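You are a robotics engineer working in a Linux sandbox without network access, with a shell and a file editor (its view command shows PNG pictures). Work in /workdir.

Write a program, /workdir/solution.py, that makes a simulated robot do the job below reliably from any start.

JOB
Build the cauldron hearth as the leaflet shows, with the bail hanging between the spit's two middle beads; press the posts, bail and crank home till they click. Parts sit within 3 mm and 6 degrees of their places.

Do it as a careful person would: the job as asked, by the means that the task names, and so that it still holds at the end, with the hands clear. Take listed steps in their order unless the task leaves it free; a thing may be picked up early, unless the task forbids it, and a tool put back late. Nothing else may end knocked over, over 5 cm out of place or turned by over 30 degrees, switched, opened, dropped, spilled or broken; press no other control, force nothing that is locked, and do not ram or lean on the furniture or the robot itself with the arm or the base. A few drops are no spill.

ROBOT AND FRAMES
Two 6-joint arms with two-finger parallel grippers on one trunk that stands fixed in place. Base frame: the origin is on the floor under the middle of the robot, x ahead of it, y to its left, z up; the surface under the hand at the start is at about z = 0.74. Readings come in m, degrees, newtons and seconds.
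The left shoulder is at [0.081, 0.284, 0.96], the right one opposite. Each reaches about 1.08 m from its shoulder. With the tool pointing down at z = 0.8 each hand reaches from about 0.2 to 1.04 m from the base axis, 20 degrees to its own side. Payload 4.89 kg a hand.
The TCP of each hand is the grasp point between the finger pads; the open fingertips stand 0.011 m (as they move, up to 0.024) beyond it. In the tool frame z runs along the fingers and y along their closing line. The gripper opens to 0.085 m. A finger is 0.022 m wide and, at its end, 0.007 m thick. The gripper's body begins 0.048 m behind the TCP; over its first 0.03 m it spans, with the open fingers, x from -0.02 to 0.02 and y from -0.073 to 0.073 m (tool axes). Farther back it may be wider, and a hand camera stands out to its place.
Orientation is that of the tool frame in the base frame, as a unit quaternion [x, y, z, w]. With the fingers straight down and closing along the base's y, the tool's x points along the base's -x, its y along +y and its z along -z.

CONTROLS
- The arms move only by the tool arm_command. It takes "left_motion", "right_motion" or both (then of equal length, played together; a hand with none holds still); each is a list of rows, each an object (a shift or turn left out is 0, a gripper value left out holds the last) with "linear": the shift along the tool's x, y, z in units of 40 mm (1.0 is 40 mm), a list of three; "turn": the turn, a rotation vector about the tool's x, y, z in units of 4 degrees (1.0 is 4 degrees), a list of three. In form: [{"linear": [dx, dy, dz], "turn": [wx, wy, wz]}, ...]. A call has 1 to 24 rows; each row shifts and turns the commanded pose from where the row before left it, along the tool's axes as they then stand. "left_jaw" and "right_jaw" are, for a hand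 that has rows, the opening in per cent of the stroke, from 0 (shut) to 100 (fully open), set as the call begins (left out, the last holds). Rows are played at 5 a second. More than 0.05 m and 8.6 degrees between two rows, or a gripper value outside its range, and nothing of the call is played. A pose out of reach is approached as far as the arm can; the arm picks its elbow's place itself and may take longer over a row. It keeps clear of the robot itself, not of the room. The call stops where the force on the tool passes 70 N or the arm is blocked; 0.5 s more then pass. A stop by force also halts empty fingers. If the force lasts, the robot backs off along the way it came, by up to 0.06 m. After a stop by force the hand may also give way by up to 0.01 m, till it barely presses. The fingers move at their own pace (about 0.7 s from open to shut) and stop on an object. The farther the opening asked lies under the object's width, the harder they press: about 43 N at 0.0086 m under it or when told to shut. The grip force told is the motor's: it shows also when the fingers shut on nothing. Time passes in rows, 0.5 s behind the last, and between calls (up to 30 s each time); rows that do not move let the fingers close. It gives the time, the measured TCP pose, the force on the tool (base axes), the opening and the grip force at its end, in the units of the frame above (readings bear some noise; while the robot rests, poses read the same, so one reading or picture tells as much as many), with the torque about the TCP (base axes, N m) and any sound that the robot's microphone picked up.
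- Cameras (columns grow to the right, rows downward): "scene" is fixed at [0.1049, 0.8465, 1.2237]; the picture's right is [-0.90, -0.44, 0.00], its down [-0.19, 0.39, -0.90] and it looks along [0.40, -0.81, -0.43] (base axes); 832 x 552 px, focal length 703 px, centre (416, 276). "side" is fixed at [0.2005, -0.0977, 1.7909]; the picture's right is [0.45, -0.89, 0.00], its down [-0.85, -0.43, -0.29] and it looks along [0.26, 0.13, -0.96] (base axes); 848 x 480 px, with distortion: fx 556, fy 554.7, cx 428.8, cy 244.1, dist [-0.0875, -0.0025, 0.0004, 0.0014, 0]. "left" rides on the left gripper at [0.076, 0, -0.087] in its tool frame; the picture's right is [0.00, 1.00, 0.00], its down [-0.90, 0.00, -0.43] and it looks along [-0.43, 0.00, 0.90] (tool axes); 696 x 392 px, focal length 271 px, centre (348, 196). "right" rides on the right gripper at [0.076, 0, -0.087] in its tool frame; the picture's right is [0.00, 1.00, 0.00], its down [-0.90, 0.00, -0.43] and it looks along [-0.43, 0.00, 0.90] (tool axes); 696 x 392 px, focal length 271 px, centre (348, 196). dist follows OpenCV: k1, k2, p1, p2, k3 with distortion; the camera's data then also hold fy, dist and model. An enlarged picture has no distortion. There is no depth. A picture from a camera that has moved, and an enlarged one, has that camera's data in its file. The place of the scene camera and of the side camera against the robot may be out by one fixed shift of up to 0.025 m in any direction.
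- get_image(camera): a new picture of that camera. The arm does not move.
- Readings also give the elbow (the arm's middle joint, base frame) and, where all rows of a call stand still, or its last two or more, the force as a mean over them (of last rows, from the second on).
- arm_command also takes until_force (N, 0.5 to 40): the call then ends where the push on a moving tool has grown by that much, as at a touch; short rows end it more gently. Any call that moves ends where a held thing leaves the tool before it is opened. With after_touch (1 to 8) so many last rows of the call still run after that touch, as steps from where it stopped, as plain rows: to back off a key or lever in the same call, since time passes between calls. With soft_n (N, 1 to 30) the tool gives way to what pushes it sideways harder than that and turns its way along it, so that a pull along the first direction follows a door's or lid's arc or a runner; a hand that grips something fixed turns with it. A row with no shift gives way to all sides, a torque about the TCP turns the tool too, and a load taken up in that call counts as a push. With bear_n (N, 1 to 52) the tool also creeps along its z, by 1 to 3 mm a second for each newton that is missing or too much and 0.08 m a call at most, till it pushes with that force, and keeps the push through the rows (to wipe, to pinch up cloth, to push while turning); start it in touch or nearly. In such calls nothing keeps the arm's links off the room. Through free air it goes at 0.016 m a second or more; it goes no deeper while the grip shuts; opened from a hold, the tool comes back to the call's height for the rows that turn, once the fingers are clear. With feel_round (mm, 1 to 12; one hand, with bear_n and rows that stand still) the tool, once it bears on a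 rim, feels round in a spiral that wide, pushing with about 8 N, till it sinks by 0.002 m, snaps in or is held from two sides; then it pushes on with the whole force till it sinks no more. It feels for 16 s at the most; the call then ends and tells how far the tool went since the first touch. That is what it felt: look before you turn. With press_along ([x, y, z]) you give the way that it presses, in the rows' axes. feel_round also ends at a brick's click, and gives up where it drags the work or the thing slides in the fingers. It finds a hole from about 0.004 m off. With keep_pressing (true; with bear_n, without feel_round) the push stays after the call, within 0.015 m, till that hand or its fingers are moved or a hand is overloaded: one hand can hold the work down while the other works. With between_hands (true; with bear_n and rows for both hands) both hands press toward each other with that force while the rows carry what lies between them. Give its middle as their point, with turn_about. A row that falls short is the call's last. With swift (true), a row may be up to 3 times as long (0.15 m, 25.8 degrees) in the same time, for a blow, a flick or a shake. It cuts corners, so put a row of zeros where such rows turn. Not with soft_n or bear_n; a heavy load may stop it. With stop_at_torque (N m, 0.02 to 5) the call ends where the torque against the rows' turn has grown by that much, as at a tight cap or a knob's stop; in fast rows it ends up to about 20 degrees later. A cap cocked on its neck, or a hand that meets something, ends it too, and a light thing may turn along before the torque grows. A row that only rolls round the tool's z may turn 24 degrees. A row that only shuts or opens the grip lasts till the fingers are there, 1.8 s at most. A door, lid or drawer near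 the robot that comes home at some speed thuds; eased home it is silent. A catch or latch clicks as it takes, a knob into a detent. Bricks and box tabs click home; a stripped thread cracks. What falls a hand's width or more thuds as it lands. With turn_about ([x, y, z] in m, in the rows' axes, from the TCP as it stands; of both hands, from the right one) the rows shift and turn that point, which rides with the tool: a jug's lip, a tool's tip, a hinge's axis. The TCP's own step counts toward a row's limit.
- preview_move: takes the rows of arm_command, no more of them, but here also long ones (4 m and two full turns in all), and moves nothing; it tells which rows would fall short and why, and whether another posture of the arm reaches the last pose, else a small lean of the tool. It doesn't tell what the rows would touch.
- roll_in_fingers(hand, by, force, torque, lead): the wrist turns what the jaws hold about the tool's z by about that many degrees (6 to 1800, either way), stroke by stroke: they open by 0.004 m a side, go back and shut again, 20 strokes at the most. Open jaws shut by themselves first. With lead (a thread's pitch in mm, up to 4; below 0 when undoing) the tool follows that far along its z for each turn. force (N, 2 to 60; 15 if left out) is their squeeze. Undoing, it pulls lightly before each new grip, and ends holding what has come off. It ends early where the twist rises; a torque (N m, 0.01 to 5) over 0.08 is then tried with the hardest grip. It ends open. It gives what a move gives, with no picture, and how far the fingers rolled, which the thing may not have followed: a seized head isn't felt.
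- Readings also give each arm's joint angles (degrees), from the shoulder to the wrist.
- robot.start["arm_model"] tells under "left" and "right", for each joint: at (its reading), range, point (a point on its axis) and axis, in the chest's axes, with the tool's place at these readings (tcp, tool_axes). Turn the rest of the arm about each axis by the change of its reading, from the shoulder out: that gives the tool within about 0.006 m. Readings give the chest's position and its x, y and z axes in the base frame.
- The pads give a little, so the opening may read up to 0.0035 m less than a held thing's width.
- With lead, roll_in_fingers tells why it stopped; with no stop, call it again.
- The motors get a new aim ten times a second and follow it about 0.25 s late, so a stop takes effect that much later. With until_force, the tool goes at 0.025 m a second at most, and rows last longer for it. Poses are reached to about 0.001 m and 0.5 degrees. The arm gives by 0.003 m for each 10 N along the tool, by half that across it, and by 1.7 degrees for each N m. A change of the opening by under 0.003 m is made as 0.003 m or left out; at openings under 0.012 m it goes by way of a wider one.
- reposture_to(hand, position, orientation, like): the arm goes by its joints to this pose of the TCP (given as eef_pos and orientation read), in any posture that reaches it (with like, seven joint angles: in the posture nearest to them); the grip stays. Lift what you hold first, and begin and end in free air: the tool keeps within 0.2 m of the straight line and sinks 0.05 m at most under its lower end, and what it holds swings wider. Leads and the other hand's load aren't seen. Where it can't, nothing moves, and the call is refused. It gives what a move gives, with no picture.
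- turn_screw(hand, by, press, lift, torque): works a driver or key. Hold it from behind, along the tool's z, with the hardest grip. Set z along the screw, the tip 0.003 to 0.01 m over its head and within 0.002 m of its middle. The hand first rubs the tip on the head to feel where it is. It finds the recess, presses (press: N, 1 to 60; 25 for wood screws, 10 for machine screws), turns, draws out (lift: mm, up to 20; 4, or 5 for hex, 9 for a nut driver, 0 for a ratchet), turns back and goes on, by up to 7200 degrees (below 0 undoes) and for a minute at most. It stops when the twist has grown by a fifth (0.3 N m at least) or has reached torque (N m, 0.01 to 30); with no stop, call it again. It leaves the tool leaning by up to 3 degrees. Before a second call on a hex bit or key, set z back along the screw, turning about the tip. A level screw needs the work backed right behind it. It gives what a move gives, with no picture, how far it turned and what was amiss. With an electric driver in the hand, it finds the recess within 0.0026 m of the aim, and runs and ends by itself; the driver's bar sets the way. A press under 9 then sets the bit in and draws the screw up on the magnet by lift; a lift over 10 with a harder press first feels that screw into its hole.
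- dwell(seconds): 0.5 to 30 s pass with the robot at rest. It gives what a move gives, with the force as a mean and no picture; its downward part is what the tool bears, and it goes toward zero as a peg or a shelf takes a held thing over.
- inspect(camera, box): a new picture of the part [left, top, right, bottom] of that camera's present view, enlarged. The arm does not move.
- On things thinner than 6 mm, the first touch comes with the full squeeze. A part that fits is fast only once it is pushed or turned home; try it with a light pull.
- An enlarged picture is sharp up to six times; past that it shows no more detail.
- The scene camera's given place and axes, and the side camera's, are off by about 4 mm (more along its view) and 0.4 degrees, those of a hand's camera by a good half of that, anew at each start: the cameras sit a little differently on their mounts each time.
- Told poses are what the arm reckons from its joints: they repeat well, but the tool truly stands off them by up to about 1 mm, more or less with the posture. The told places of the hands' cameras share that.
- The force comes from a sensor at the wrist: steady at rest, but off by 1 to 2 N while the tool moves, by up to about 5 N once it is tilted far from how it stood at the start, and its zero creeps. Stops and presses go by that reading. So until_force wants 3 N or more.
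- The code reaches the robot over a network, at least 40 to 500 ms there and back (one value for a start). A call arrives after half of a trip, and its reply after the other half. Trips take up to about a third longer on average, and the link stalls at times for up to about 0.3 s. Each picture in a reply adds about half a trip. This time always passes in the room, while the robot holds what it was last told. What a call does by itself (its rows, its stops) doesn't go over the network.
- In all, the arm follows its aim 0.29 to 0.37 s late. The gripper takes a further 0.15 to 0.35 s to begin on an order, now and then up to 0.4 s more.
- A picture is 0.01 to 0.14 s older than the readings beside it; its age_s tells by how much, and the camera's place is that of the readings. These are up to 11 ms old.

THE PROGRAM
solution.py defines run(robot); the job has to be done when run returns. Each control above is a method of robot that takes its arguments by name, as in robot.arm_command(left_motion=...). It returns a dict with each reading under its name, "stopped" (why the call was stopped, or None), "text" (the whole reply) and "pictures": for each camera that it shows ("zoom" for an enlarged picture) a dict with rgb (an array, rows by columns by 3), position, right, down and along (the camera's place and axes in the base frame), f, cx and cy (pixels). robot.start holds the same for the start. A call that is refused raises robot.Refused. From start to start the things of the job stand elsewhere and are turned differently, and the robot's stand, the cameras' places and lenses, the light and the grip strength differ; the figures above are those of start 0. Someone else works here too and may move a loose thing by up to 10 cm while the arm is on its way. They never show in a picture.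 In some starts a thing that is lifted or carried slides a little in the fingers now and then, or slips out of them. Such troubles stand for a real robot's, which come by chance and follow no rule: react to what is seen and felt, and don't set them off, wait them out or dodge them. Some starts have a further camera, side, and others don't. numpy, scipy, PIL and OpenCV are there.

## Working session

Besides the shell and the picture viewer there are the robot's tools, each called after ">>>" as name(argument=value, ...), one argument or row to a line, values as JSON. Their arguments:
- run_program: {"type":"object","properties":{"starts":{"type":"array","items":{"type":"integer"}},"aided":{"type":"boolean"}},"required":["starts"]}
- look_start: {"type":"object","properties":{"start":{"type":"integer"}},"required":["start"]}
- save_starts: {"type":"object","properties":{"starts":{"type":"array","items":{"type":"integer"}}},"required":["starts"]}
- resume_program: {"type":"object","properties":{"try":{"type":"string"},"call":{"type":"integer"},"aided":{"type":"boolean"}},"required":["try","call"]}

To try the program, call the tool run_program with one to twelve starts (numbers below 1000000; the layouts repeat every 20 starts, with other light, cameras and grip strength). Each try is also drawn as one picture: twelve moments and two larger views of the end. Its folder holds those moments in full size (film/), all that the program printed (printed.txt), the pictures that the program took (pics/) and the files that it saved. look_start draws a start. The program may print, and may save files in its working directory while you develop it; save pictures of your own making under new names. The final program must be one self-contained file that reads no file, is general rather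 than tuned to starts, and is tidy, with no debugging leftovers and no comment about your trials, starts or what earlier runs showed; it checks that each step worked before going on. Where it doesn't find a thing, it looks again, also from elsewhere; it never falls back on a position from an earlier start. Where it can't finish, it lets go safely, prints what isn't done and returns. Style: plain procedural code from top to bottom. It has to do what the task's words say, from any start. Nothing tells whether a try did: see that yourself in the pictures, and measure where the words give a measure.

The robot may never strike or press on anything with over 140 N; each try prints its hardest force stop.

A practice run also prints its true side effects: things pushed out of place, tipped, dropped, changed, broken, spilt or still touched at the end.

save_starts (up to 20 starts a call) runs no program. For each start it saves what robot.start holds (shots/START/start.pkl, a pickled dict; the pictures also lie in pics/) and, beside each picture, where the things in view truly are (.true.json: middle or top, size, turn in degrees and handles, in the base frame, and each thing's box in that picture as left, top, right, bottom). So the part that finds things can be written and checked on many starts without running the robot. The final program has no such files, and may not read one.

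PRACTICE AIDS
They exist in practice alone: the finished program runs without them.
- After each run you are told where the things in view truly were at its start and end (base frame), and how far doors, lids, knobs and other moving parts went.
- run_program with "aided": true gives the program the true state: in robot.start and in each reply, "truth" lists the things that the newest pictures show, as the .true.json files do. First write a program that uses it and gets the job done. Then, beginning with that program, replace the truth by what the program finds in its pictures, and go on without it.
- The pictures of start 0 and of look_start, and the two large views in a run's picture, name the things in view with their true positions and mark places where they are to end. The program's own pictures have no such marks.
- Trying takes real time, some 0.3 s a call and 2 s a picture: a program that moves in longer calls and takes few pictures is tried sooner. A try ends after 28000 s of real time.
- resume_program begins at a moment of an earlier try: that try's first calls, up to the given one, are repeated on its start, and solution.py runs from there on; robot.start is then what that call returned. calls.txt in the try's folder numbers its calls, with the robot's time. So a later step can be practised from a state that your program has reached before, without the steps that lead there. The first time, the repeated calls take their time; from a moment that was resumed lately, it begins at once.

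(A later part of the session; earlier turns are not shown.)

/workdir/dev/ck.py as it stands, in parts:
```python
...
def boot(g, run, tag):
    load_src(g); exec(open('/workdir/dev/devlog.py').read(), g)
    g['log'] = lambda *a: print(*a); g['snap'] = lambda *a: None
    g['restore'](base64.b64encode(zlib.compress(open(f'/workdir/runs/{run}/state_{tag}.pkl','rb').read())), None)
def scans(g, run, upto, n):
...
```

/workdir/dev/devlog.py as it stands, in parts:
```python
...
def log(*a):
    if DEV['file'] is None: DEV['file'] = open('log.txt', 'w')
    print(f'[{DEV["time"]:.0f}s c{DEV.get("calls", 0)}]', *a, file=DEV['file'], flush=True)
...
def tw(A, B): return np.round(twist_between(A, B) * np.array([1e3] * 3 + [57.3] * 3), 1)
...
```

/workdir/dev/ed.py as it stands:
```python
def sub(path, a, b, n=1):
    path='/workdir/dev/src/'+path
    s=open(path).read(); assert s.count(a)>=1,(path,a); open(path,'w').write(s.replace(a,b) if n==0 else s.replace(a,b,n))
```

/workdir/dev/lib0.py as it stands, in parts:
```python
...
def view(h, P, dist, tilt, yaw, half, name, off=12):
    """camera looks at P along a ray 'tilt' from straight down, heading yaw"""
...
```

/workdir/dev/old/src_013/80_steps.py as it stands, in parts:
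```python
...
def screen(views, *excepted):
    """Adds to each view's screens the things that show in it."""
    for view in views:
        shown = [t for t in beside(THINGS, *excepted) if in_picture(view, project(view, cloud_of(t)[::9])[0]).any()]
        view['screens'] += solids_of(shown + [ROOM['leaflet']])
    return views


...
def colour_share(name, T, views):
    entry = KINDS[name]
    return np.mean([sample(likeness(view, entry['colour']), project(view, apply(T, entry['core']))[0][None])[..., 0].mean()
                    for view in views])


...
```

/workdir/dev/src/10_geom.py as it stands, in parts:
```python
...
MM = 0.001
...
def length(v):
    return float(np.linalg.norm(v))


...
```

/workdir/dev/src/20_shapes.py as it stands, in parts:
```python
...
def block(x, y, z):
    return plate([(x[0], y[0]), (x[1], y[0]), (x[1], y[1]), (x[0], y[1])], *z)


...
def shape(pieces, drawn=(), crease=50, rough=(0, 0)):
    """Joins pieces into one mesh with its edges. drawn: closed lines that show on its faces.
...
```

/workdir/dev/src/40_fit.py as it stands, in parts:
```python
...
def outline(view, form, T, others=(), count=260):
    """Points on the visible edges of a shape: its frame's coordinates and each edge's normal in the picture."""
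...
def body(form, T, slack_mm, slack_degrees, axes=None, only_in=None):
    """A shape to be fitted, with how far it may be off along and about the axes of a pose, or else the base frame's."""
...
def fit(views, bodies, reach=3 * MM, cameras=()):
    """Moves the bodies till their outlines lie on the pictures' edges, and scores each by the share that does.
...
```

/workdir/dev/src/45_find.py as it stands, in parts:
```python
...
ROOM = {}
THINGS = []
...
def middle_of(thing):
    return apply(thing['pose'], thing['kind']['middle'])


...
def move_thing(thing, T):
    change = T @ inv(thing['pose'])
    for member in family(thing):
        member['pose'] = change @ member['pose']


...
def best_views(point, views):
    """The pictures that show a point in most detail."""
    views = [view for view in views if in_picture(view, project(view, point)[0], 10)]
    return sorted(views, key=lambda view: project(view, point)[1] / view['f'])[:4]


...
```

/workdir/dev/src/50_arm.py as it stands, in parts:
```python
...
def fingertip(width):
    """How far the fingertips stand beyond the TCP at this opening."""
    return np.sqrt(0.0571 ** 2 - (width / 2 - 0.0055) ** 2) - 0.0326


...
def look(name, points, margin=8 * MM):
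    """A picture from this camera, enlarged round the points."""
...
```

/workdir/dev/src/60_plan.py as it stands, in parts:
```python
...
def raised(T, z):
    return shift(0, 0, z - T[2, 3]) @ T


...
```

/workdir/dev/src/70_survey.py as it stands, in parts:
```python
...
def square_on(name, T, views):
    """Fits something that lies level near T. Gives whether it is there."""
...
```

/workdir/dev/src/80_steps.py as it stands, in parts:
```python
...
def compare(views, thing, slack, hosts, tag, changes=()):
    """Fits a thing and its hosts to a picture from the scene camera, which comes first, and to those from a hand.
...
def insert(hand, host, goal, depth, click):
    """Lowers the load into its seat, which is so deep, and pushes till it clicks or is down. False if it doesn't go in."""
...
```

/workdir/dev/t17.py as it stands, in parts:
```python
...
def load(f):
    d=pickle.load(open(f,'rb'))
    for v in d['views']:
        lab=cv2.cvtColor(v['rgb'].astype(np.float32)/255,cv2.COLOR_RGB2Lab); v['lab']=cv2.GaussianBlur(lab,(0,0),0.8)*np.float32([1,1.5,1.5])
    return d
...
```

```bash
cd /workdir/dev; cat src/30_parts*; sed -n 1,400p src/45_find*
```

```text
# ---------------------------------------------------------------- the kit (sizes in mm)

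ON_EDGE = turn(X, 90)
PEGS = dict(stone=[36 * bearing(72 * k)[:2] for k in range(5)], broom=[(46, 76)], pumpkin=[(-46, 76), (-46, -76)])
PLUG_SEAT = at(0, 0, 11.5) @ turn(Z, 30)
BAIL_SEAT = at(0, 0, 31.5)


def kind(pieces, colour=None, core=(0,), drawn=(), crease=50, symmetry=0, rests=(Z,), gap=2.5, rough=(0, 0), holder=(), twins=()):
    """A kind of thing. core: the pieces that have its colour. symmetry: how many turns about z look alike, 0 if all.

    rests: for each way that it can lie, which of its directions is up. twins: turns that leave it looking nearly the same.
    holder: what it stands in, the first way up, till it is taken out and becomes the kind under 'bare'.
    """
    inner = []
    for k in core:
        points = cloud([pieces[k]], gap)
        for corners, _ in holder:
            points = points[((points < corners.min(0) - MM) | (points > corners.max(0) + MM)).any(1)]
        for point in points[np.random.default_rng(1).choice(len(points), 48 // len(core))]:
            inner.append(points[np.linalg.norm(points - point, axis=1) < 8 * MM].mean(0))
    points = cloud(pieces, gap)
    middle = (points.min(0) + points.max(0)) / 2
    entry = dict(form=shape(pieces + list(holder), drawn, crease, rough), colour=colour, core=np.array(inner), cloud=points,
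                 middle=middle, centre=points.mean(0), radius=np.linalg.norm(points - middle, axis=1).max(),
                 symmetry=symmetry, rests=rests, twins=twins, lift=0.0)
    if holder:
        stand = cloud(holder)
        entry.update(rests=rests[:1], holder=stand, lift=(points @ rests[0]).min() - (stand @ rests[0]).min(),
                     bare=kind(pieces, colour, core, drawn, crease, symmetry, rests[1:], gap, rough, (), twins))
    return entry


def cut_out(half, thickness):
    return placed(plate(mirrored(half), -thickness / 2, thickness / 2), ON_EDGE)


def gear(inner, outer, colour, rests):
    rim = lathe([(inner + 1, 0), (outer, 0), (outer, 2.4), (inner, 2.4), (inner, 0), (inner + 1, 0)])
    hub = lathe([(3, 0), (5.4, 0), (5.4, 9.6), (5, 10), (2.4, 10), (1.9, 9.5), (1.9, 0.5), (2.4, 0), (3, 0)], 24)
    teeth = [(outer + 1) * bearing(a) for a in range(0, 360, 8)]
    entry = kind([rim, hub], colour, (0, 0, 1), crease=35, rough=(1, outer - 0.5), rests=rests)
    entry['cloud'] = np.r_[entry['cloud'], np.multiply(teeth, MM), (teeth + 2.4 * Z) * MM]
    return entry


def catalogue():
    peg = lathe([(2.95, 0), (2.95, 6.4), (2.35, 7)], 12)
    bead = [(5.8 * np.cos(a), 5.5 * np.sin(a)) for a in np.radians(np.arange(-67.5, 90, 22.5))]
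    dome = [(14 * np.cos(a), 26.2 + 14 * np.sin(a)) for a in np.radians(np.arange(0, 90, 15))]
    bubble = lathe([(3.2 * np.cos(a), 3.2 * np.sin(a)) for a in np.radians(np.arange(0, 90, 22.5))], 16)
    lug = lathe([(4.4, 27.5), (4.4, 38), (2.2, 38), (2.2, 29)], 16)
    pot = [lathe([(12, 5), (20.5, 8.7), (27.4, 18.2), (28.95, 26.2), (27, 34.8), (23.4, 42.5), (25.4, 44.5),
                  (25.4, 46.3), (25.1, 47), (21, 47), (20, 45.9), (20, 11.5)])]
    pot += [placed(lug, at(x, 0)) for x in (-32.1, 32.1)]
    pot += [placed(lathe([(2, 0), (3, 8)], 10), turn(Z, a) @ at(15.7, 0)) for a in (45, 135, 225, 315)]
    plug = [lathe([(18, 0), (19.4, 1.5), (19.4, 29.6), (18, 31.1), (7.05, 31.2), (7.05, 42), (5, 48.2)])]
    plug += [placed(bubble, turn(Z, a) @ at(13.25, 0, 31)) for a in range(0, 360, 60)]
    bail = [rod((x, 0, 25.5), (0, 0, 62.3), 1.4) for x in (-32, 32)] + [rod((x, 0, 0), (x, 0, 25.5), 1.4) for x in (-32, 32)]
    askew = [turn(Z, a) for a in (9, -9, 18, -18)]
    return {
        'mat': kind([block((-259, 259), (-359, 359), (-6, 0))], 'mat', symmetry=2, gap=40),
        'leaflet': kind([placed(block((0, 3), (-210, 210), (8, 305)), turn(Y, 30)), block((0, 197), (-210, 210), (0, 2)),
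                         placed(plate([(8, 2), (190, 2), (125, 200)], -150, 150), ON_EDGE)], 'white', symmetry=1, gap=10),
        'base': kind([block((-66, 66), (-100, 100), (-16, 0))] + [placed(peg, at(*p)) for p in sum(PEGS.values(), [])],
                     'slate', symmetry=1, gap=3.5,
                     drawn=[ring(18.4, 0), oblong(0, 72, 12.15, 3.15), oblong(0, -72, 12.15, 3.15),
                            oblong(48, -72, 3.15, 9.15)]),
        'light': kind([lathe([(16.8, 0), (18, 1.2), (18, 13.8), (16.8, 15)]),
                       lathe([(2.4, 15), (4, 19), (3.6, 24), (0.2, 33)], 12)], 'ember', crease=35,
                      rests=(Z, X, X - Z)),
        'stone': kind([lathe([(9.7, 0), (10.7, 4.3), (10.6, 10), (8.7, 13.3), (5, 15)], 24)], 'grey', crease=60, rough=(0.7, 4.5),
                      drawn=[ring(3.1, 0)], rests=(Z, X, -Z)),
        'pumpkin': kind([lathe([(10, 0), (12.5, 3.7), (13.8, 9.4), (12.5, 15.4), (8.5, 19.3), (3, 20)], 24),
                         lathe([(2.2, 19), (2.2, 25)], 10)], 'orange', crease=60, rough=(0.5, 4.5),
                        drawn=[ring(3.1, 0)], rests=(Z, X, 0.7 * X - Z)),
        'broom': kind([lathe([(10.7, 0), (9.8, 13.8), (6.8, 27.2), (4.5, 33.4)], 24),
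                       lathe([(2.33, 33.4), (2.33, 92)], 12)], 'straw', crease=60, rests=(Z, X + 0.09 * Z)),
        'headstone': kind([cut_out([(9, -9.5), (9, 0), (14, 0)] + dome + [(0, 40.2)], 6)], 'white', symmetry=2,
                          rests=(Z, Z, Y), holder=[block((-15.3, 15.3), (-9.3, 9.3), (-9.5, 0))]),
        'post': kind([cut_out([(11, -9.5), (12, -8.5), (12, 0), (18, 0), (18, 5), (8, 22), (7, 120), (12, 144), (7.5, 144),
                               (1.85, 134), (1.85, 131.3), (0.8, 130)], 6)], 'brown', symmetry=2, rests=(Z, Y, Z),
                     holder=[block((-24.3, 24.3), (-9.3, 9.3), (-9.5, 14.5))]),
        'cauldron': kind(pot, 'black', (0, 0, 1, 2), crease=40, symmetry=2, twins=askew),
        'full cauldron': kind(pot + [placed(piece, PLUG_SEAT) for piece in plug] + [placed(piece, BAIL_SEAT) for piece in bail],
                              'black', (0, 0, 1, 2), crease=40, symmetry=2, rests=(Z, Y), twins=askew),
        'plug': kind(plug, 'green', crease=35, symmetry=6, rests=(Z, X, X - 0.77 * Z), twins=[turn(Z, a) for a in (15, 30, 45)]),
        'bail': kind(bail, 'wire', (0, 1), symmetry=2, rests=(Z, Y, Z), gap=1.5,
                     holder=[block((x - 7, x + 7), (-7, 7), (0, 14)) for x in (-32, 32)]),
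        'spit': kind([placed(lathe(bead, 20), at(0, 0, z)) for z in (-63.3, -7.4, 7.4, 63.3)]
                     + [lathe([(1.65, -84), (1.65, 108)], 16)], 'red', (0, 1, 2, 3), rests=(X, X), twins=[turn(X, 180)],
                     holder=[block((-15.5, 4), (-10, 10), (z - 4, z + 4)) for z in (-35, 35)]),
        'big gear': gear(13.1, 17.5, 'brass', (Z, -Z)),
        'little gear': gear(8.7, 11.5, 'steel', (Z, -Z, X - Z)),
        'crank': kind([lathe([(7, 0), (7, 13), (6, 14)]), block((5, 22.7), (-3.25, 3.25), (0.5, 5)),
                       placed(lathe([(3.2, 0.3), (3.2, 18.3), (2.5, 19)], 20), at(20.8, 0))], 'red', (0, 0, 1, 2),
                      crease=35, symmetry=1, gap=1.5,
                      rests=(Y - 0.186 * X, -Y - 0.186 * X, Z, 0.2 * X - Z)),
    }


KINDS = catalogue()
KINDS['post']['bare']['colour'] = 'bark'


# ---------------------------------------------------------------- finding things

# Against the mat: log(red / green), log(blue / green) and log(brightness), as (middle, spread).
COLOURS = dict(mat=((0, 0, -0.1), (0.025, 0.025, 0.4)), table=((0.23, -0.23, 0), (0.04, 0.05, 0.4)),
               white=((0.07, -0.02, 0.1), (0.025, 0.06, 0.6)), grey=((0.062, 0.015, 0), (0.025, 0.03, 0.45)),
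               slate=((0.035, 0.04, -0.5), (0.03, 0.03, 0.3)), black=((0.06, 0.05, -1.5), (0.06, 0.06, 0.6)),
               ember=((0.8, -0.36, -0.4), (0.12, 0.2, 0.5)), orange=((0.66, -0.8, -0.35), (0.09, 0.18, 0.5)),
               straw=((0.24, -0.63, -0.45), (0.08, 0.16, 0.4)), brown=((0.3, -0.22, -1.1), (0.09, 0.1, 0.35)),
               green=((-0.49, -0.9, 0), (0.15, 0.35, 0.5)), red=((0.9, -0.06, -0.8), (0.25, 0.12, 0.45)),
               brass=((0.19, -0.44, -0.3), (0.07, 0.11, 0.6)), wire=((0.04, -0.03, -0.6), (0.15, 0.15, 0.25)),
               steel=((0.07, 0.01, 0.1), (0.032, 0.045, 1.0)), bark=((0.27, -0.15, -0.75), (0.09, 0.1, 0.5)))
PALE = ('white', 'grey', 'steel')
WORKSPACE = np.array([[0.15, -0.65], [1.05, 0.65]])
ROOM = {}
THINGS = []


def tint(view):
    level = np.log(cv2.GaussianBlur(view['rgb'].astype(np.float32), (0, 0), 1.0) + 4)
    return np.dstack([level[..., 0] - level[..., 1], level[..., 2] - level[..., 1], level[..., 1]])


def colour_cast(views):
    """The mat's hue as a camera shows it: the one that is common together with the table's."""
    hues = np.concatenate([tint(view)[::4, ::4, :2].reshape(-1, 2) for view in views])
    counts = cv2.GaussianBlur(np.histogram2d(*hues.T, bins=200, range=[(-1, 1)] * 2)[0], (0, 0), 1.5)
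    both = counts * np.roll(counts, np.round(np.multiply(COLOURS['table'][0][:2], -100)).astype(int), (0, 1))
    return (np.array(np.unravel_index(both.argmax(), both.shape)) - 99.5) / 100


def likeness(view, colour):
    """How much each pixel has this colour, from 0 to 1, and whether nothing is in front of it."""
    values = tint(view) - np.float32([*view['camera']['cast'], 0])
    values[view['rgb'].min(2) > 235, :2] = COLOURS['steel'][0][:2]
    plain = np.minimum(*[np.linalg.norm(values[..., :2] - COLOURS[c][0][:2], axis=2) for c in ('mat', 'table')]) < 0.04
    if colour == 'wire':
        values[..., 2] -= cv2.morphologyEx(values[..., 2], cv2.MORPH_CLOSE, np.ones((int(view['f'] / 40),) * 2))
    else:
        values[..., 2] -= np.median(values[..., 2][plain] if plain.any() else values[..., 2])
    middle, spread = np.float32(COLOURS[colour])
    clear = np.pad(np.ones(np.subtract(plain.shape, 2), np.float32), 1)
    for form, T in view['screens']:
        pixels, depth = project(view, apply(T, form['points']))
        for face in form['faces'][(depth[form['faces']] > 0.01).all(1)]:
            cv2.fillConvexPoly(clear, np.round(pixels[face]).astype(np.int32), 0)
    clear = cv2.erode(clear, np.ones((int(view['f'] / 90) | 1,) * 2))
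    return np.dstack([np.exp(-0.5 * (((values - middle) / spread) ** 2).sum(2)) * clear, clear])


def ground(points):
    """The height of the table, the mat or the base under each point."""
    height = np.full(np.shape(points)[:-1], ROOM['table'])
    for name in ('mat', 'base'):
        if name in ROOM:
            local, half = apply(inv(ROOM[name]['pose']), points), KINDS[name]['form']['points'].max(0)
            height[(abs(local[..., :2]) < half[:2]).all(-1)] = ROOM[name]['pose'][2, 3]
    return height


def resting(entry, up):
    """The pose of a kind that lies with this direction up, over the origin of a floor."""
    T = inv(frame([0, 0, 0], up, X if abs(unit(up)[0]) < 0.9 else Z))
    return shift(*-apply(T, entry['centre'])[:2], entry['lift'] - apply(T, entry['cloud'])[:, 2].min()) @ T


def laid(entry, T):
    """T as a thing would lie there: on its nearest side, and tipped if it reaches over an edge."""
    ups = list(unit(entry['rests']))
    if entry['symmetry'] not in (1, 2):
        ups = [turn(Z, heading(T[2, :3]))[:3, :3] @ up for up in ups]
    elif entry['symmetry'] == 2:
        ups += [up * [-1, -1, 1] for up in ups]
    centre = apply(T, entry['centre'])

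    def set_down(pose, tip):
        pose = shift(centre) @ tip @ shift(-apply(pose, entry['centre'])) @ pose
        points = apply(pose, entry['cloud'])
        return shift(0, 0, entry['lift'] + (ground(points) - points[:, 2]).max()) @ pose

    def height(pose):
        return apply(pose, entry['centre'])[2]

    now = T[:3, :3] @ min(ups, key=lambda up: angle(up, T[2, :3]))
    T = set_down(T, turn(np.cross(now, Z), angle(now, Z)))
    tips = [turn(bearing(heading(ROOM['mat']['pose'][:3, 0]) + a), 3) for a in range(0, 360, 45)]
    for _ in range(0 if 'holder' in entry else 13):
        tipped = min((set_down(T, tip) for tip in tips), key=height)
        if height(tipped) > height(T) - 0.03 * MM:
            break
        T = tipped
    return T


def ways_round(entry, up, step):
    """The turns about the vertical that look different for a kind that lies with this direction up."""
    full = 360 if angle(up, Z) % 180 > 1 else 360 / entry['symmetry'] if entry['symmetry'] else 1
    return [turn(Z, degrees) for degrees in np.arange(0, full, step)]


def plan_grid(low, high, cell):
    return np.stack(np.meshgrid(*[np.arange(a, b, cell) for a, b in zip(low, high)], [0.0], indexing='ij'), -1)[:, :, 0]


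def agreement(views, images, points):
    """From 0 to 1, how well all the views that see each point show the images' colour there."""
    seen = np.array([sample(image, project(view, points)[0]) for view, image in zip(views, images)])
    logs = np.log(seen[..., 0] + 0.1) * seen[..., 1]
    return np.exp((logs.sum(0) + 0.1 * np.log(0.1)) / (seen[..., 1].sum(0) + 0.1)) - 0.1


def patch(views, colour, z):
    """The points of the largest patch of this colour at this height."""
    grid = plan_grid(*WORKSPACE, 3 * MM) + z * Z
    lit = (agreement(views, [likeness(view, colour) for view in views], grid) > 0.3).astype(np.uint8)
    lit = cv2.morphologyEx(cv2.morphologyEx(lit, cv2.MORPH_CLOSE, np.ones((3, 3))), cv2.MORPH_OPEN, np.ones((5, 5)))
    labels = cv2.connectedComponents(lit)[1]
    return grid[labels == np.bincount(labels[labels > 0], minlength=1).argmax()]


def squared_up(points):
    """The pose in the middle of the tightest rectangle round level points, its x axis away from the robot."""
    middle, _, degrees = cv2.minAreaRect(np.float32(points[:, :2]))
    return shift(*middle, points[0, 2]) @ turn(Z, (degrees + 45) % 90 - 45)


def colour_peaks(entry, rests, views, count):
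    """The likeliest poses of this kind, by where its colour shows in the pictures."""
    cell = 2.5 * MM
    grid = plan_grid(*WORKSPACE, cell)
    grid[..., 2] = ground(grid)
    images = [likeness(view, entry['colour']) for view in views]
    layers = {}

    def values(points, cells):
        steps = np.round(points / [cell, cell, 2 * cell]).astype(int)
        for k in set(steps[:, 2]) - set(layers):
            layers[k] = np.pad(agreement(views, images, grid + 2 * cell * k * Z), 60)
        return np.array([layers[k][cells[0] + i + 60, cells[1] + j + 60] for i, j, k in steps])

    support = sum(agreement(views, [likeness(view, colour) for view in views], grid) for colour in ('mat', 'table', 'slate'))
    support = cv2.morphologyEx(np.uint8(support > 0.3), cv2.MORPH_CLOSE, np.ones((29, 29)))
    peaks = []
    for up in rests:
        rest = resting(entry, up)
        core, points = apply(rest, entry['core']), apply(rest, entry['cloud'])
        span = np.linalg.norm(points[:, :2], axis=1).max()
        ways = np.array([bearing(a) for a in range(0, 360, 15)])
        halo = points[(points @ ways.T).argmax(0)] + 3 * cell * ways
        halo[:, 2] = np.median(core[:, 2])
        lit = values(core[::6] * Z, np.indices(support.shape)).max(0) > 0.15
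        cells = np.nonzero(cv2.dilate(np.uint8(lit), np.ones((int(min(span, 0.02) * 2 / cell) | 1,) * 2)) & support)
        turns = ways_round(entry, up, min(20, np.degrees(1.5 * cell / span)))
        scores = np.array([values(apply(T, core), cells).mean(0) - np.sort(values(apply(T, halo), cells), 0)[-4:].mean(0)
                           for T in turns])
        best, places = scores.max(0), grid[cells]
        for _ in range(count if len(best) else 0):
            k = best.argmax()
            if best[k] > 0.11:
                peaks.append((best[k], shift(places[k]) @ turns[scores[:, k].argmax()] @ rest))
            best[np.linalg.norm(places - places[k], axis=1) < 0.02] = 0
    return sorted(peaks, key=lambda peak: -peak[0])


def leaning_peaks(entry, views, taken):
    """The likeliest poses of a thing that leans or lies on others, by where its colour shows away from the taken points."""
    cell, chance, core = 3 * MM, np.random.default_rng(len(views)), entry['core'] - entry['centre']
    images = [likeness(view, entry['colour']) for view in views]
    mat = cloud_of(ROOM['mat'])[:, :2]
    grid = plan_grid(mat.min(0), mat.max(0), cell)[:, :, None] + (ROOM['table'] + np.arange(0, 0.17, cell)[:, None]) * Z
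    volume = np.dstack([agreement(views, images, grid[:, :, k]) for k in range(grid.shape[2])])
    volume *= (grid[..., 2] > ground(grid)) & (apply(inv(ROOM['leaflet']['pose']), grid)[..., 0] < -10 * MM)
    volume[volume > 0.1] *= taken.query(grid[volume > 0.1], distance_upper_bound=2.5 * MM)[0] > 1
    volume, lit = np.pad(volume, 1), grid[volume > max(0.2, 0.5 * volume.max())]
    if not len(lit):
        return []
    # Each first guess puts two points of the thing on two lit cells that are as far apart.
    pairs, spans = chance.choice(core, (2, 400000)), chance.choice(lit, (2, 400000))
    misfit = abs(np.linalg.norm(pairs[1] - pairs[0], axis=1) - np.linalg.norm(spans[1] - spans[0], axis=1))
    pairs, spans = pairs[:, misfit.argsort()[:30000]], spans[:, misfit.argsort()[:30000]]
    turns = random_turns(spans[1] - spans[0], chance) * random_turns(pairs[1] - pairs[0], chance).inv()
    places = spans[0] - turns.apply(pairs[0])
    for spread in (0.005, 0.003, 0.002, 0.001, 0.001):
        cells = np.round((core @ turns.inv().as_matrix() + (places - grid[0, 0, 0])[:, None]) / cell).astype(int) + 1
        scores = volume[tuple(np.clip(cells, 0, np.array(volume.shape) - 1).T)].mean(0)
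        left, kept = scores.copy(), []
        for _ in range(24):
            kept.append(left.argmax())
            apart = np.linalg.norm(places - places[kept[-1]], axis=1)
            left[apart < 0.015] *= 0.96
            left[(apart < 0.015) & ((turns * turns[kept[-1]].inv()).magnitude() < 0.5)] = 0
        peaks = [(scores[k], nudged(shift(places[k]), np.r_[0, 0, 0, turns[k].as_rotvec()]) @ shift(-entry['centre'])) for k in kept]
        jolts = chance.normal(0, spread, (400 * len(kept), 6)) * (np.arange(400 * len(kept)) >= len(kept))[:, None]
        turns = Rotation.from_rotvec(jolts[:, 3:] / entry['radius']) * turns[kept * 400]
        places = places[kept * 400] + jolts[:, :3]
    return [peak for peak in peaks if peak[0] > 0.11]


def random_turns(directions, chance):
    """Turns that bring the z axis into each of these directions, and are otherwise left to chance."""
    z = unit(directions + chance.normal(0, 0.1 * MM, directions.shape))
    y = unit(np.cross(z, chance.normal(size=z.shape)))
    return Rotation.from_matrix(np.stack([np.cross(y, z), y, z], -1))


def middle_of(thing):
    return apply(thing['pose'], thing['kind']['middle'])


def cloud_of(*things):
    return np.concatenate([apply(thing['pose'], thing['kind']['cloud']) for thing in things])


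def beside(things, *excepted):
    return [thing for thing in things if not any(thing is t for t in excepted)]


def family(thing):
    """A thing with all that is fitted to it."""
    return [thing] + [t for part in THINGS if part['on'] is thing for t in family(part)]


def move_thing(thing, T):
    change = T @ inv(thing['pose'])
    for member in family(thing):
        member['pose'] = change @ member['pose']


def solids_of(things):
    return [(thing['kind']['form'], thing['pose']) for thing in things]


def joined(things):
    """One shape for several things, in the frame of the first."""
    first = things[0]['kind']['form']
    pieces = [placed((form['points'], form['faces']), inv(things[0]['pose']) @ T) for form, T in solids_of(things)]
    return dict(shape(pieces, crease=40), lines=first['lines']) if len(things) > 1 else first


def best_views(point, views):
    """The pictures that show a point in most detail."""
    views = [view for view in views if in_picture(view, project(view, point)[0], 10)]
    return sorted(views, key=lambda view: project(view, point)[1] / view['f'])[:4]


def colour_share(entry, T, views):
    """How much of a thing at T has its colour in the pictures, of what they show of it."""
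    seen = [sample(likeness(view, entry['colour']), project(view, apply(T, entry['core']))[0][None]).mean((0, 1))
            for view in best_views(apply(T, entry['middle']), views)]
    coloured, shown = np.mean(seen or [(0.0, 1.0)], axis=0)
    return coloured / max(shown, 0.3)


def examine(entry, T, views, twins=True):
    """Fits a thing that rests near T to the pictures that show it best, and gives its score and its pose."""
    near = best_views(apply(T, entry['middle']), views) if entry['radius'] < 0.09 else views
    for reach, tilt, rise in ((10, 2, 1), (4, 4, 2), (1.5, 1, 1)):
        T = laid(entry, T)
        if reach < 2 and np.ptp(ground(apply(T, entry['cloud']))) == 0:
            tilt, rise = 0.2, 0.05
        item = body(entry['form'], T, [4, 4, rise], [tilt, tilt, 20], shift(apply(T, entry['middle'])))
        fit(near, [item], reach * MM)
        T = item['pose']
    toppled = angle(entry['rests'][0], T[2, :3]) > 40 and entry['symmetry'] != 1 and len(entry['rests']) > 1
    trials = [(item['score'] - 0.12 * toppled, T)]
    for twin in entry['twins'] if twins else ():
        score, U = examine(entry, T @ twin, views, False)
        trials.append((score - 0.015, U))
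    return max(trials, key=lambda trial: trial[0])


def examine_leaning(entry, T, views, without=()):
    """Fits a thing that leans or lies on others near T, and gives its score and its pose."""
    near = best_views(apply(T, entry['middle']), views) if entry['radius'] < 0.05 else views
    for reach in (6, 4, 1.5):
        item = body(entry['form'], T, reach, 2.5 * reach, shift(apply(T, entry['middle'])))
        fit(near, [item], reach * MM)
        T = item['pose']
    points = apply(T, entry['cloud'])
    sunk = points[:, 2].min() < ROOM['table'] or np.median(points[:, 2] - ground(points)) < 0
    gap = cKDTree(np.r_[obstacles(without).data, cloud_of(ROOM['base'])]).query(points)[0].min()
    return item['score'] - 0.14 - 0.3 * (sunk or gap > 4 * MM and entry is not KINDS['full cauldron']), T


def find(entry, count, views, toppled):
    """The poses of up to count things of this kind, other than those whose places are known."""
    rests = entry['rests'] if toppled or entry['symmetry'] == 1 else entry['rests'][:1]
    taken = cKDTree(cloud_of(*THINGS))

    def vacant(T):
        return np.median(taken.query(apply(T, entry['core']))[0]) > 4 * MM

    def rated(peaks, examination):
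        trials = [(min(1, score / 0.2), *examination(entry, T, views)) for score, T in peaks if vacant(T)]
        return [(colour * edges, T) for colour, edges, T in trials if vacant(T)]

    trials, poses = rated(colour_peaks(entry, rests, views, 9), examine), []
    if toppled and 'holder' not in entry and sum(score > 0.68 for score, _ in trials) < count:
        similar = [t for t in THINGS if t['kind']['colour'] in (PALE if entry['colour'] in PALE else [entry['colour']])]
        views = [dict(view, screens=view['screens'] + solids_of(similar)) for view in views]
        trials += rated(leaning_peaks(entry, views, taken), examine_leaning)
    for score, T in sorted(trials, key=lambda trial: -trial[0]):
        apart = all(length(apply(T, entry['centre']) - apply(U, entry['centre'])) > 0.018 for U in poses)
        if score > 0.4 and apart and len(poses) < count:
            poses.append(T)
    return poses


def refit(thing, views):
    """Fits a loose thing anew, trying the other ways that it can lie too. False if it isn't there."""
    entry = thing['kind']
    trials = [examine(entry, thing['pose'], views, entry['symmetry'] > 0)]
    if trials[0][0] < 0.72 and 'holder' not in entry:
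        trials.append(examine_leaning(entry, thing['pose'], views, family(thing)))
        if max(score for score, _ in trials) < 0.68 and colour_share(entry, trials[0][1], views) > 0.1:
            place = shift(apply(trials[0][1], entry['centre']))
            trials += [examine(entry, place @ spin @ resting(entry, up), views)
                       for up in entry['rests'] for spin in ways_round(entry, up, 30)]
    score, T = max(trials, key=lambda trial: trial[0])
    share = colour_share(entry, T, views)
    there = share > 0.15 and score + 0.4 * min(share, 0.5) > 0.52
    log('refit', thing['name'], round(score, 2), round(share, 2), 'moved', (apply(T, entry['centre']) - apply(thing['pose'], entry['centre'])) / MM, 'tilt', round(angle(T[:3, 2], Z), 1), len(trials), 'LEANS' * (len(trials) > 1 and T is trials[1][1]))
    snap('refit_' + thing['name'], views if len(views) < 4 else [], [dict(form=entry['form'], pose=T)])
    if there:
        move_thing(thing, T)
    return there
```

```bash
cd /workdir/dev; cat ed.py; cat > /tmp/e1.py <<'EOF'
import sys; sys.path.insert(0,'/workdir/dev')
from ed import sub
sub('30_parts', "'straw', crease=60, rests=(Z, X + 0.09 * Z)),", "'straw', crease=60, rough=(0.45, 4),\n                      rests=(Z, X + 0.09 * Z)),")
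sub('80_steps', """    part, seat = compare([look('scene', points), look(hand['name'], points)], thing, slack, hosts, 'measure_', changes)
""", """    views = [look('scene', points), look(hand['name'], points)]
    if hand['width'] < 8 * MM:
        half, tip = hand['width'] / 2 / MM + 1, fingertip(hand['width']) / MM
        dark_gap = shape([block((-11, 11), (-half, half), (tip - 62, tip - 1))]), hand['pose']
        views = [dict(view, screens=view['screens'] + [dark_gap]) for view in views]
    part, seat = compare(views, thing, slack, hosts, 'measure_', changes)
""")
sub('80_steps', "if max(seat['scores'], default=0) < 0.5:", "if max(seat['scores'], default=0) < (0.5 if len(hosts) < 4 else 0.3):")
sub('80_steps', "max(part['scores'], default=0) > 0.48", "max(part['scores'], default=0) > 0.5")
EOF
python3 /tmp/e1.py; grep -n "CHECKPOINT\|TROUBLE" /workdir/runs/031_start35/log.txt | cut -c1-150 | tail -22;  grep -n "CHECKPOINT\|TROUBLE" /workdir/runs/031_start32/log.txt | cut -c1-150 | tail -22
```

```text
def sub(path, a, b, n=1):
    path='/workdir/dev/src/'+path
    s=open(path).read(); assert s.count(a)>=1,(path,a); open(path,'w').write(s.replace(a,b) if n==0 else s.replace(a,b,n))
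35:[322s c145] CHECKPOINT s3
45:[375s c174] CHECKPOINT s4
52:[407s c189] TROUBLE the stone is not where it was ['attempt', 'fit_in', 'take']
79:[563s c252] CHECKPOINT s5
89:[616s c279] CHECKPOINT s6
99:[661s c302] CHECKPOINT s7
113:[722s c331] CHECKPOINT s8
123:[766s c355] CHECKPOINT s9
135:[828s c387] CHECKPOINT s10
149:[885s c417] CHECKPOINT s11
168:[984s c464] CHECKPOINT s12
178:[1043s c493] CHECKPOINT s13
191:[1099s c520] CHECKPOINT s14
206:[1263s c577] TROUBLE dropped on purpose ['attempt', 'hang', 'line_up', 'travel']
217:[1383s c626] TROUBLE the full cauldron is not where it was ['attempt', 'hang', 'hook', 'measure', 'compare']
222:[1599s c710] TROUBLE not to be seen: full cauldron ['attempt', 'look_round', 'look_round']
244:[1848s c799] CHECKPOINT s15
250:[1903s c821] TROUBLE dropped on purpose ['attempt', 'slide_on', 'start_on', 'line_up', 'travel']
283:[2099s c917] CHECKPOINT s16
289:[2139s c933] TROUBLE dropped on purpose ['attempt', 'slide_on', 'start_on', 'line_up', 'travel']
326:[2394s c1056] CHECKPOINT s17
363:[2600s c1144] CHECKPOINT s18
32:[266s c136] CHECKPOINT s3
38:[290s c149] TROUBLE the left hand was stopped: stopped in row 7 (left hand): the held thing left the tool; the commanded pose is now the measured o
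79:[478s c248] TROUBLE the stone does not go in ['attempt', 'fit_in']
118:[718s c360] CHECKPOINT s4
128:[780s c394] CHECKPOINT s5
131:[788s c398] TROUBLE the stone is not where it was ['attempt', 'fit_in', 'take']
157:[923s c463] CHECKPOINT s6
170:[974s c493] CHECKPOINT s7
183:[1025s c523] CHECKPOINT s8
195:[1072s c552] CHECKPOINT s9
207:[1130s c586] CHECKPOINT s10
213:[1160s c605] TROUBLE the base is not where it was ['attempt', 'fit_in', 'insert', 'line_up', 'measure', 'compare']
231:[1251s c643] TROUBLE the post is not to be made out in the fingers ['attempt', 'fit_in', 'insert', 'line_up', 'measure']
255:[1399s c709] CHECKPOINT s11
272:[1480s c750] CHECKPOINT s12
282:[1560s c778] CHECKPOINT s13
295:[1616s c807] CHECKPOINT s14
302:[1683s c837] TROUBLE the full cauldron is not where it was ['attempt', 'hang', 'hook', 'measure', 'compare']
307:[1870s c923] TROUBLE not to be seen: full cauldron ['attempt', 'look_round', 'look_round']
314:[2107s c1016] TROUBLE not to be seen: full cauldron ['attempt', 'look_round', 'look_round']
333:[2501s c1159] TROUBLE dropped on purpose ['attempt', 'hang', 'line_up', 'travel']
335:[2501s c1159] CHECKPOINT f15Traceback (most recent call last):
  File "/tmp/e1.py", line 3, in <module>
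    sub('30_parts', "'straw', crease=60, rests=(Z, X + 0.09 * Z)),", "'straw', crease=60, rough=(0.45, 4),\n                      rests=(Z, X + 0.09 * Z)),")
    ~~~^^^^^^^^^^^^^^^^^^^^^^^^^^^^^^^^^^^^^^^^^^^^^^^^^^^^^^^^^^^^^^^^^^^^^^^^^^^^^^^^^^^^^^^^^^^^^^^^^^^^^^^^^^^^^^^^^^^^^^^^^^^^^^^^^^^^^^^^^^^^^^^^^^^^^^
  File "/workdir/dev/ed.py", line 3, in sub
    s=open(path).read(); assert s.count(a)>=1,(path,a); open(path,'w').write(s.replace(a,b) if n==0 else s.replace(a,b,n))
      ~~~~^^^^^^
FileNotFoundError: [Errno 2] No such file or directory: '/workdir/dev/src/30_parts'
```

```bash
cd /workdir/dev; sed -i "s/'30_parts'/'30_parts.py'/; s/'80_steps'/'80_steps.py'/g; s/len(hosts) < 4/len(hosts) == 1/" /tmp/e1.py; python3 /tmp/e1.py
cat > t18.py <<'EOF'
import sys,time,re; sys.path.insert(0,'/workdir/dev')
from ck import *
run,tag,upto=sys.argv[1],sys.argv[2],int(sys.argv[3])
boot(globals(),run,tag)
fs=sorted(glob.glob(f'/workdir/runs/{run}/pics/*_zoom.json'), key=lambda f:int(os.path.basename(f).split('_')[0]))
views=scans(globals(),run,upto,12)
base=ROOM['base']; level=base['pose'][2,3]; P=base['pose']
ok=square_on('base',base['pose'],views); move_thing(base,raised(base['pose'],level))
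print(run,tag,'base',ok,tw(P,base['pose']))
for t in THINGS:
    if t['on'] and t['on']['name'] in ('base',):
        near=screen(best_views(middle_of(t),views),t)
        item=body(t['kind']['form'],t['pose'],1.5,2); fit(near,[item],2*MM)
        n=[len(outline(v,t['kind']['form'],t['pose'])[0]) for v in near]
        print('  ',t['name'].ljust(10),round(item['score'],2),np.round(item['scores'],2),n,round(colour_share(t['kind'],t['pose'],near),2),tw(t['pose'],item['pose']))
EOF
export OMP_NUM_THREADS=1 OPENBLAS_NUM_THREADS=1; ls /workdir/runs/031_start35/pics | sed -n '1,3p;$p'; ls /workdir/runs/031_start35/pics/*zoom.json | wc -l; python3 t18.py 031_start35 s16 9999; python3 t18.py 031_start32 s14 9999
```

```text
000_left.json
000_left.png
000_right.json
985_zoom.png
315
<function run at 0x7f4533cf6d40> s16 base False [-0.  0.  0. -0.  0. -0.]
   light      0.0 [] [] 0.0 [0. 0. 0. 0. 0. 0.]
   pumpkin    0.0 [] [] 0.0 [0. 0. 0. 0. 0. 0.]
   pumpkin    0.0 [] [] 0.0 [0. 0. 0. 0. 0. 0.]
   spit       0.0 [] [] 0.0 [0. 0. 0. 0. 0. 0.]
   broom      0.0 [] [] 0.0 [0. 0. 0. 0. 0. 0.]
   post       0.0 [] [] 0.0 [0. 0. 0. 0. 0. 0.]
   post       0.0 [] [] 0.0 [0. 0. 0. 0. 0. 0.]
   headstone  0.0 [] [] 0.0 [0. 0. 0. 0. 0. 0.]
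   stone      0.0 [] [] 0.0 [0. 0. 0. 0. 0. 0.]
   stone      0.0 [] [] 0.0 [0. 0. 0. 0. 0. 0.]
   stone      0.0 [] [] 0.0 [0. 0. 0. 0. 0. 0.]
   stone      0.0 [] [] 0.0 [0. 0. 0. 0. 0. 0.]
   stone      0.0 [] [] 0.0 [0. 0. 0. 0. 0. 0.]
<function run at 0x7f5e8ccf6d40> s14 base False [ 0. -0. -0. -0.  0. -0.]
   light      0.0 [] [] 0.0 [0. 0. 0. 0. 0. 0.]
   pumpkin    0.0 [] [] 0.0 [0. 0. 0. 0. 0. 0.]
   pumpkin    0.0 [] [] 0.0 [0. 0. 0. 0. 0. 0.]
   broom      0.0 [] [] 0.0 [0. 0. 0. 0. 0. 0.]
   post       0.0 [] [] 0.0 [0. 0. 0. 0. 0. 0.]
   post       0.0 [] [] 0.0 [0. 0. 0. 0. 0. 0.]
   headstone  0.0 [] [] 0.0 [0. 0. 0. 0. 0. 0.]
   stone      0.0 [] [] 0.0 [0. 0. 0. 0. 0. 0.]
   stone      0.0 [] [] 0.0 [0. 0. 0. 0. 0. 0.]
   stone      0.0 [] [] 0.0 [0. 0. 0. 0. 0. 0.]
   stone      0.0 [] [] 0.0 [0. 0. 0. 0. 0. 0.]
   stone      0.0 [] [] 0.0 [0. 0. 0. 0. 0. 0.]
```

```bash
cd /workdir/dev; cat > t18.py <<'EOF'
import sys,time,re; sys.path.insert(0,'/workdir/dev')
from ck import *
def scans_after(g,RUN,c,n=12):
    fs=sorted(glob.glob(f'/workdir/runs/{RUN}/pics/*_zoom.json'), key=lambda f:int(os.path.basename(f).split('_')[0])); out=[]
    for f in fs:
        k=int(os.path.basename(f).split('_')[0])
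        if k<c: continue
        p=json.load(open(f))
        if p['position'][2]>1.15 and p['position'][0]>0.2 and p['f']<520:
            p['rgb']=cv2.imread(f[:-4]+'png')[...,::-1].copy(); out.append(g['as_view'](p,g['CAMERAS']['left' if len(out)<6 else 'right']))
            if len(out)==n: break
    return out
def cases(RUN):
    tag=None; out={}
    for l in open(f'/workdir/runs/{RUN}/log.txt'):
        m=re.match(r'\[\d+s c(\d+)\] (CHECKPOINT (s\d+)|TROUBLE)',l)
        if m and m.group(3): tag=m.group(3)
        elif m and tag and int(tag[1:])>=8: out[tag]=int(m.group(1))
    return out
if __name__=='__main__':
  for RUN in sys.argv[1:]:
    for tag,c in cases(RUN).items():
        boot(globals(),RUN,tag)
        views=scans_after(globals(),RUN,c)
        if len(views)<12: continue
        base=ROOM['base']; level=base['pose'][2,3]; P=base['pose']
        ok=square_on('base',base['pose'],views); move_thing(base,raised(base['pose'],level))
        res=[]
        for t in THINGS:
            if t['on'] is base:
                near=screen(best_views(middle_of(t),views),t)
                item=body(t['kind']['form'],t['pose'],1.5,2); fit(near,[item],2*MM)
                res.append(f"{t['name'][:3]} {item['score']:.2f}/{max(item['scores'],default=0):.2f}/{colour_share(t['kind'],t['pose'],near):.2f}/{length(tw(t['pose'],item['pose'])[:3]):.1f}")
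        print(RUN[4:],tag,ok,' '.join(res),flush=True)
EOF
export OMP_NUM_THREADS=1 OPENBLAS_NUM_THREADS=1; (python3 t18.py 031_start35 031_start32 031_start30 > /tmp/o1 2>&1 &  python3 t18.py 031_start33 031_start47 031_start34 > /tmp/o2 2>&1; wait); cat /tmp/o1 /tmp/o2
```

```text
start35 s14 True lig 0.51/0.69/0.49/3.3 pum 0.36/0.82/0.26/1.4 pum 0.59/0.92/0.50/2.6 bro 0.47/0.74/0.42/2.0 pos 0.35/0.62/0.28/0.9 pos 0.51/0.75/0.26/2.6 hea 0.48/0.64/0.38/2.7 sto 0.50/0.63/0.37/1.6 sto 0.46/0.63/0.28/1.5 sto 0.48/0.61/0.37/2.9 sto 0.39/0.62/0.30/2.8 sto 0.42/0.52/0.31/1.9
start35 s15 True lig 0.54/0.68/0.08/1.6 pum 0.84/0.99/0.50/0.8 pum 0.70/0.81/0.51/1.3 spi 0.80/0.89/0.75/0.8 bro 0.11/0.13/0.00/2.6 pos 0.65/0.67/0.27/1.0 pos 0.56/0.67/0.18/0.7 hea 0.61/0.77/0.48/0.8 sto 0.71/0.77/0.63/0.5 sto 0.71/0.86/0.49/1.8 sto 0.55/0.79/0.65/0.8 sto 0.58/0.68/0.75/0.8 sto 0.57/0.77/0.63/1.4
start35 s16 True lig 0.52/0.69/0.07/1.3 pum 0.82/0.99/0.50/0.7 pum 0.76/0.81/0.53/0.4 spi 0.75/0.90/0.74/0.5 bro 0.09/0.13/0.00/2.5 pos 0.58/0.62/0.23/0.8 pos 0.58/0.78/0.20/0.9 hea 0.61/0.77/0.50/0.8 sto 0.64/0.79/0.63/0.5 sto 0.55/0.67/0.63/1.9 sto 0.59/0.81/0.65/0.8 sto 0.49/0.52/0.74/1.0 sto 0.55/0.67/0.64/1.1
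start32 s10 False lig 0.18/0.23/0.00/4.3 pum 0.04/0.07/0.00/2.1 pum 0.27/0.34/0.00/3.3 bro 0.12/0.22/0.02/2.8 hea 0.36/0.58/0.02/1.4 sto 0.14/0.20/0.20/0.6 sto 0.19/0.32/0.20/0.5 sto 0.19/0.33/0.14/2.4 sto 0.17/0.32/0.18/1.9 sto 0.14/0.32/0.27/3.7
start30 s14 True lig 0.24/0.69/0.36/1.7 pum 0.46/0.88/0.41/1.4 pum 0.51/0.95/0.46/1.0 bro 0.43/0.90/0.33/2.3 pos 0.39/0.78/0.26/0.5 pos 0.47/0.75/0.24/0.3 hea 0.37/0.57/0.33/0.6 sto 0.24/0.38/0.61/2.9 sto 0.33/0.63/0.58/1.3 sto 0.33/0.61/0.66/0.6 sto 0.44/0.63/0.66/3.2 sto 0.33/0.56/0.62/2.5
start30 s15 True lig 0.48/0.56/0.04/4.3 pum 0.93/0.99/0.61/1.0 pum 0.90/0.97/0.55/0.4 spi 0.95/0.97/0.66/0.5 bro 0.81/0.87/0.54/0.9 pos 0.61/0.71/0.24/0.2 pos 0.63/0.70/0.28/0.5 hea 0.75/0.98/0.44/1.0 sto 0.64/0.73/0.63/0.7 sto 0.63/0.70/0.62/0.7 sto 0.58/0.75/0.63/0.9 sto 0.58/0.69/0.65/0.3 sto 0.73/0.78/0.77/0.7
start30 s16 True lig 0.46/0.56/0.05/4.6 pum 0.88/0.99/0.58/0.9 pum 0.87/0.96/0.54/0.5 spi 0.93/0.95/0.73/0.7 bro 0.78/0.88/0.55/0.7 pos 0.57/0.68/0.25/0.2 pos 0.59/0.64/0.22/0.7 hea 0.73/0.94/0.50/0.7 sto 0.64/0.76/0.63/0.5 sto 0.56/0.63/0.64/1.0 sto 0.59/0.81/0.57/1.0 sto 0.70/0.76/0.68/0.8 sto 0.67/0.79/0.78/0.6
start30 s17 True lig 0.49/0.61/0.05/4.7 pum 0.93/0.99/0.60/1.0 pum 0.93/0.97/0.55/0.5 spi 0.94/0.94/0.65/0.8 bro 0.81/0.88/0.54/0.9 pos 0.59/0.69/0.24/0.1 pos 0.62/0.65/0.21/0.8 hea 0.73/0.96/0.45/1.1 sto 0.60/0.71/0.62/1.2 sto 0.58/0.60/0.64/0.7 sto 0.62/0.75/0.61/1.0 sto 0.64/0.70/0.69/1.2 sto 0.69/0.72/0.76/1.1
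start33 s17 True lig 0.52/0.63/0.11/4.2 pum 0.86/0.92/0.58/0.5 pum 0.83/0.87/0.52/1.0 spi 0.94/0.96/0.57/1.0 bro 0.85/0.87/0.54/0.2 pos 0.56/0.74/0.27/0.4 pos 0.68/0.81/0.34/0.4 hea 0.76/0.95/0.49/1.6 sto 0.61/0.74/0.64/1.2 sto 0.65/0.87/0.73/0.6 sto 0.51/0.55/0.74/0.8 sto 0.66/0.79/0.69/0.3 sto 0.56/0.60/0.65/2.1
start47 s15 True lig 0.58/0.63/0.17/3.3 pum 0.89/0.96/0.53/0.3 pum 0.87/0.92/0.59/0.6 spi 0.90/0.98/0.30/0.6 bro 0.87/0.90/0.53/0.6 pos 0.69/0.88/0.31/0.5 pos 0.66/0.76/0.31/0.3 hea 0.70/0.78/0.45/0.5 sto 0.70/0.79/0.61/0.2 sto 0.64/0.86/0.71/0.5 sto 0.64/0.71/0.76/0.9 sto 0.67/0.77/0.74/1.4 sto 0.66/0.82/0.68/0.6
start47 s17 True lig 0.58/0.62/0.18/1.3 pum 0.82/0.92/0.54/0.1 pum 0.82/0.90/0.59/0.5 spi 0.83/0.95/0.41/0.8 bro 0.85/0.88/0.52/0.6 pos 0.62/0.77/0.24/0.2 pos 0.60/0.72/0.30/0.3 hea 0.71/0.88/0.44/0.8 sto 0.65/0.74/0.60/0.4 sto 0.56/0.66/0.74/0.3 sto 0.64/0.68/0.74/0.7 sto 0.55/0.65/0.73/0.6 sto 0.66/0.79/0.62/0.6
start34 s15 True lig 0.48/0.55/0.28/4.1 pum 0.86/0.90/0.61/0.4 pum 0.90/0.95/0.57/1.0 spi 0.92/0.96/0.67/0.7 bro 0.75/0.77/0.52/0.4 pos 0.62/0.73/0.44/0.9 pos 0.66/0.89/0.32/1.3 hea 0.67/0.84/0.46/1.6 sto 0.74/0.79/0.67/1.5 sto 0.75/0.80/0.63/2.5 sto 0.60/0.75/0.80/0.9 sto 0.66/0.88/0.66/0.7 sto 0.61/0.86/0.67/0.5
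start34 s16 True lig 0.54/0.63/0.27/3.8 pum 0.85/0.96/0.63/0.4 pum 0.87/0.95/0.57/0.7 spi 0.93/0.97/0.62/0.2 bro 0.80/0.82/0.53/1.0 pos 0.58/0.64/0.43/0.4 pos 0.66/0.88/0.44/0.8 hea 0.68/0.91/0.49/1.3 sto 0.73/0.81/0.68/2.2 sto 0.79/0.91/0.76/1.0 sto 0.58/0.68/0.79/0.7 sto 0.65/0.91/0.74/1.2 sto 0.63/0.82/0.70/0.4
start34 s17 True lig 0.50/0.63/0.26/3.8 pum 0.94/0.99/0.61/0.4 pum 0.94/0.98/0.56/0.8 spi 0.94/0.97/0.62/0.2 bro 0.79/0.83/0.55/0.6 pos 0.62/0.71/0.42/0.4 pos 0.70/0.86/0.44/1.1 hea 0.70/0.91/0.50/1.3 sto 0.79/0.86/0.67/1.5 sto 0.65/0.65/0.75/1.2 sto 0.66/0.75/0.82/0.7 sto 0.80/0.88/0.73/1.8 sto 0.75/0.89/0.72/0.7
```

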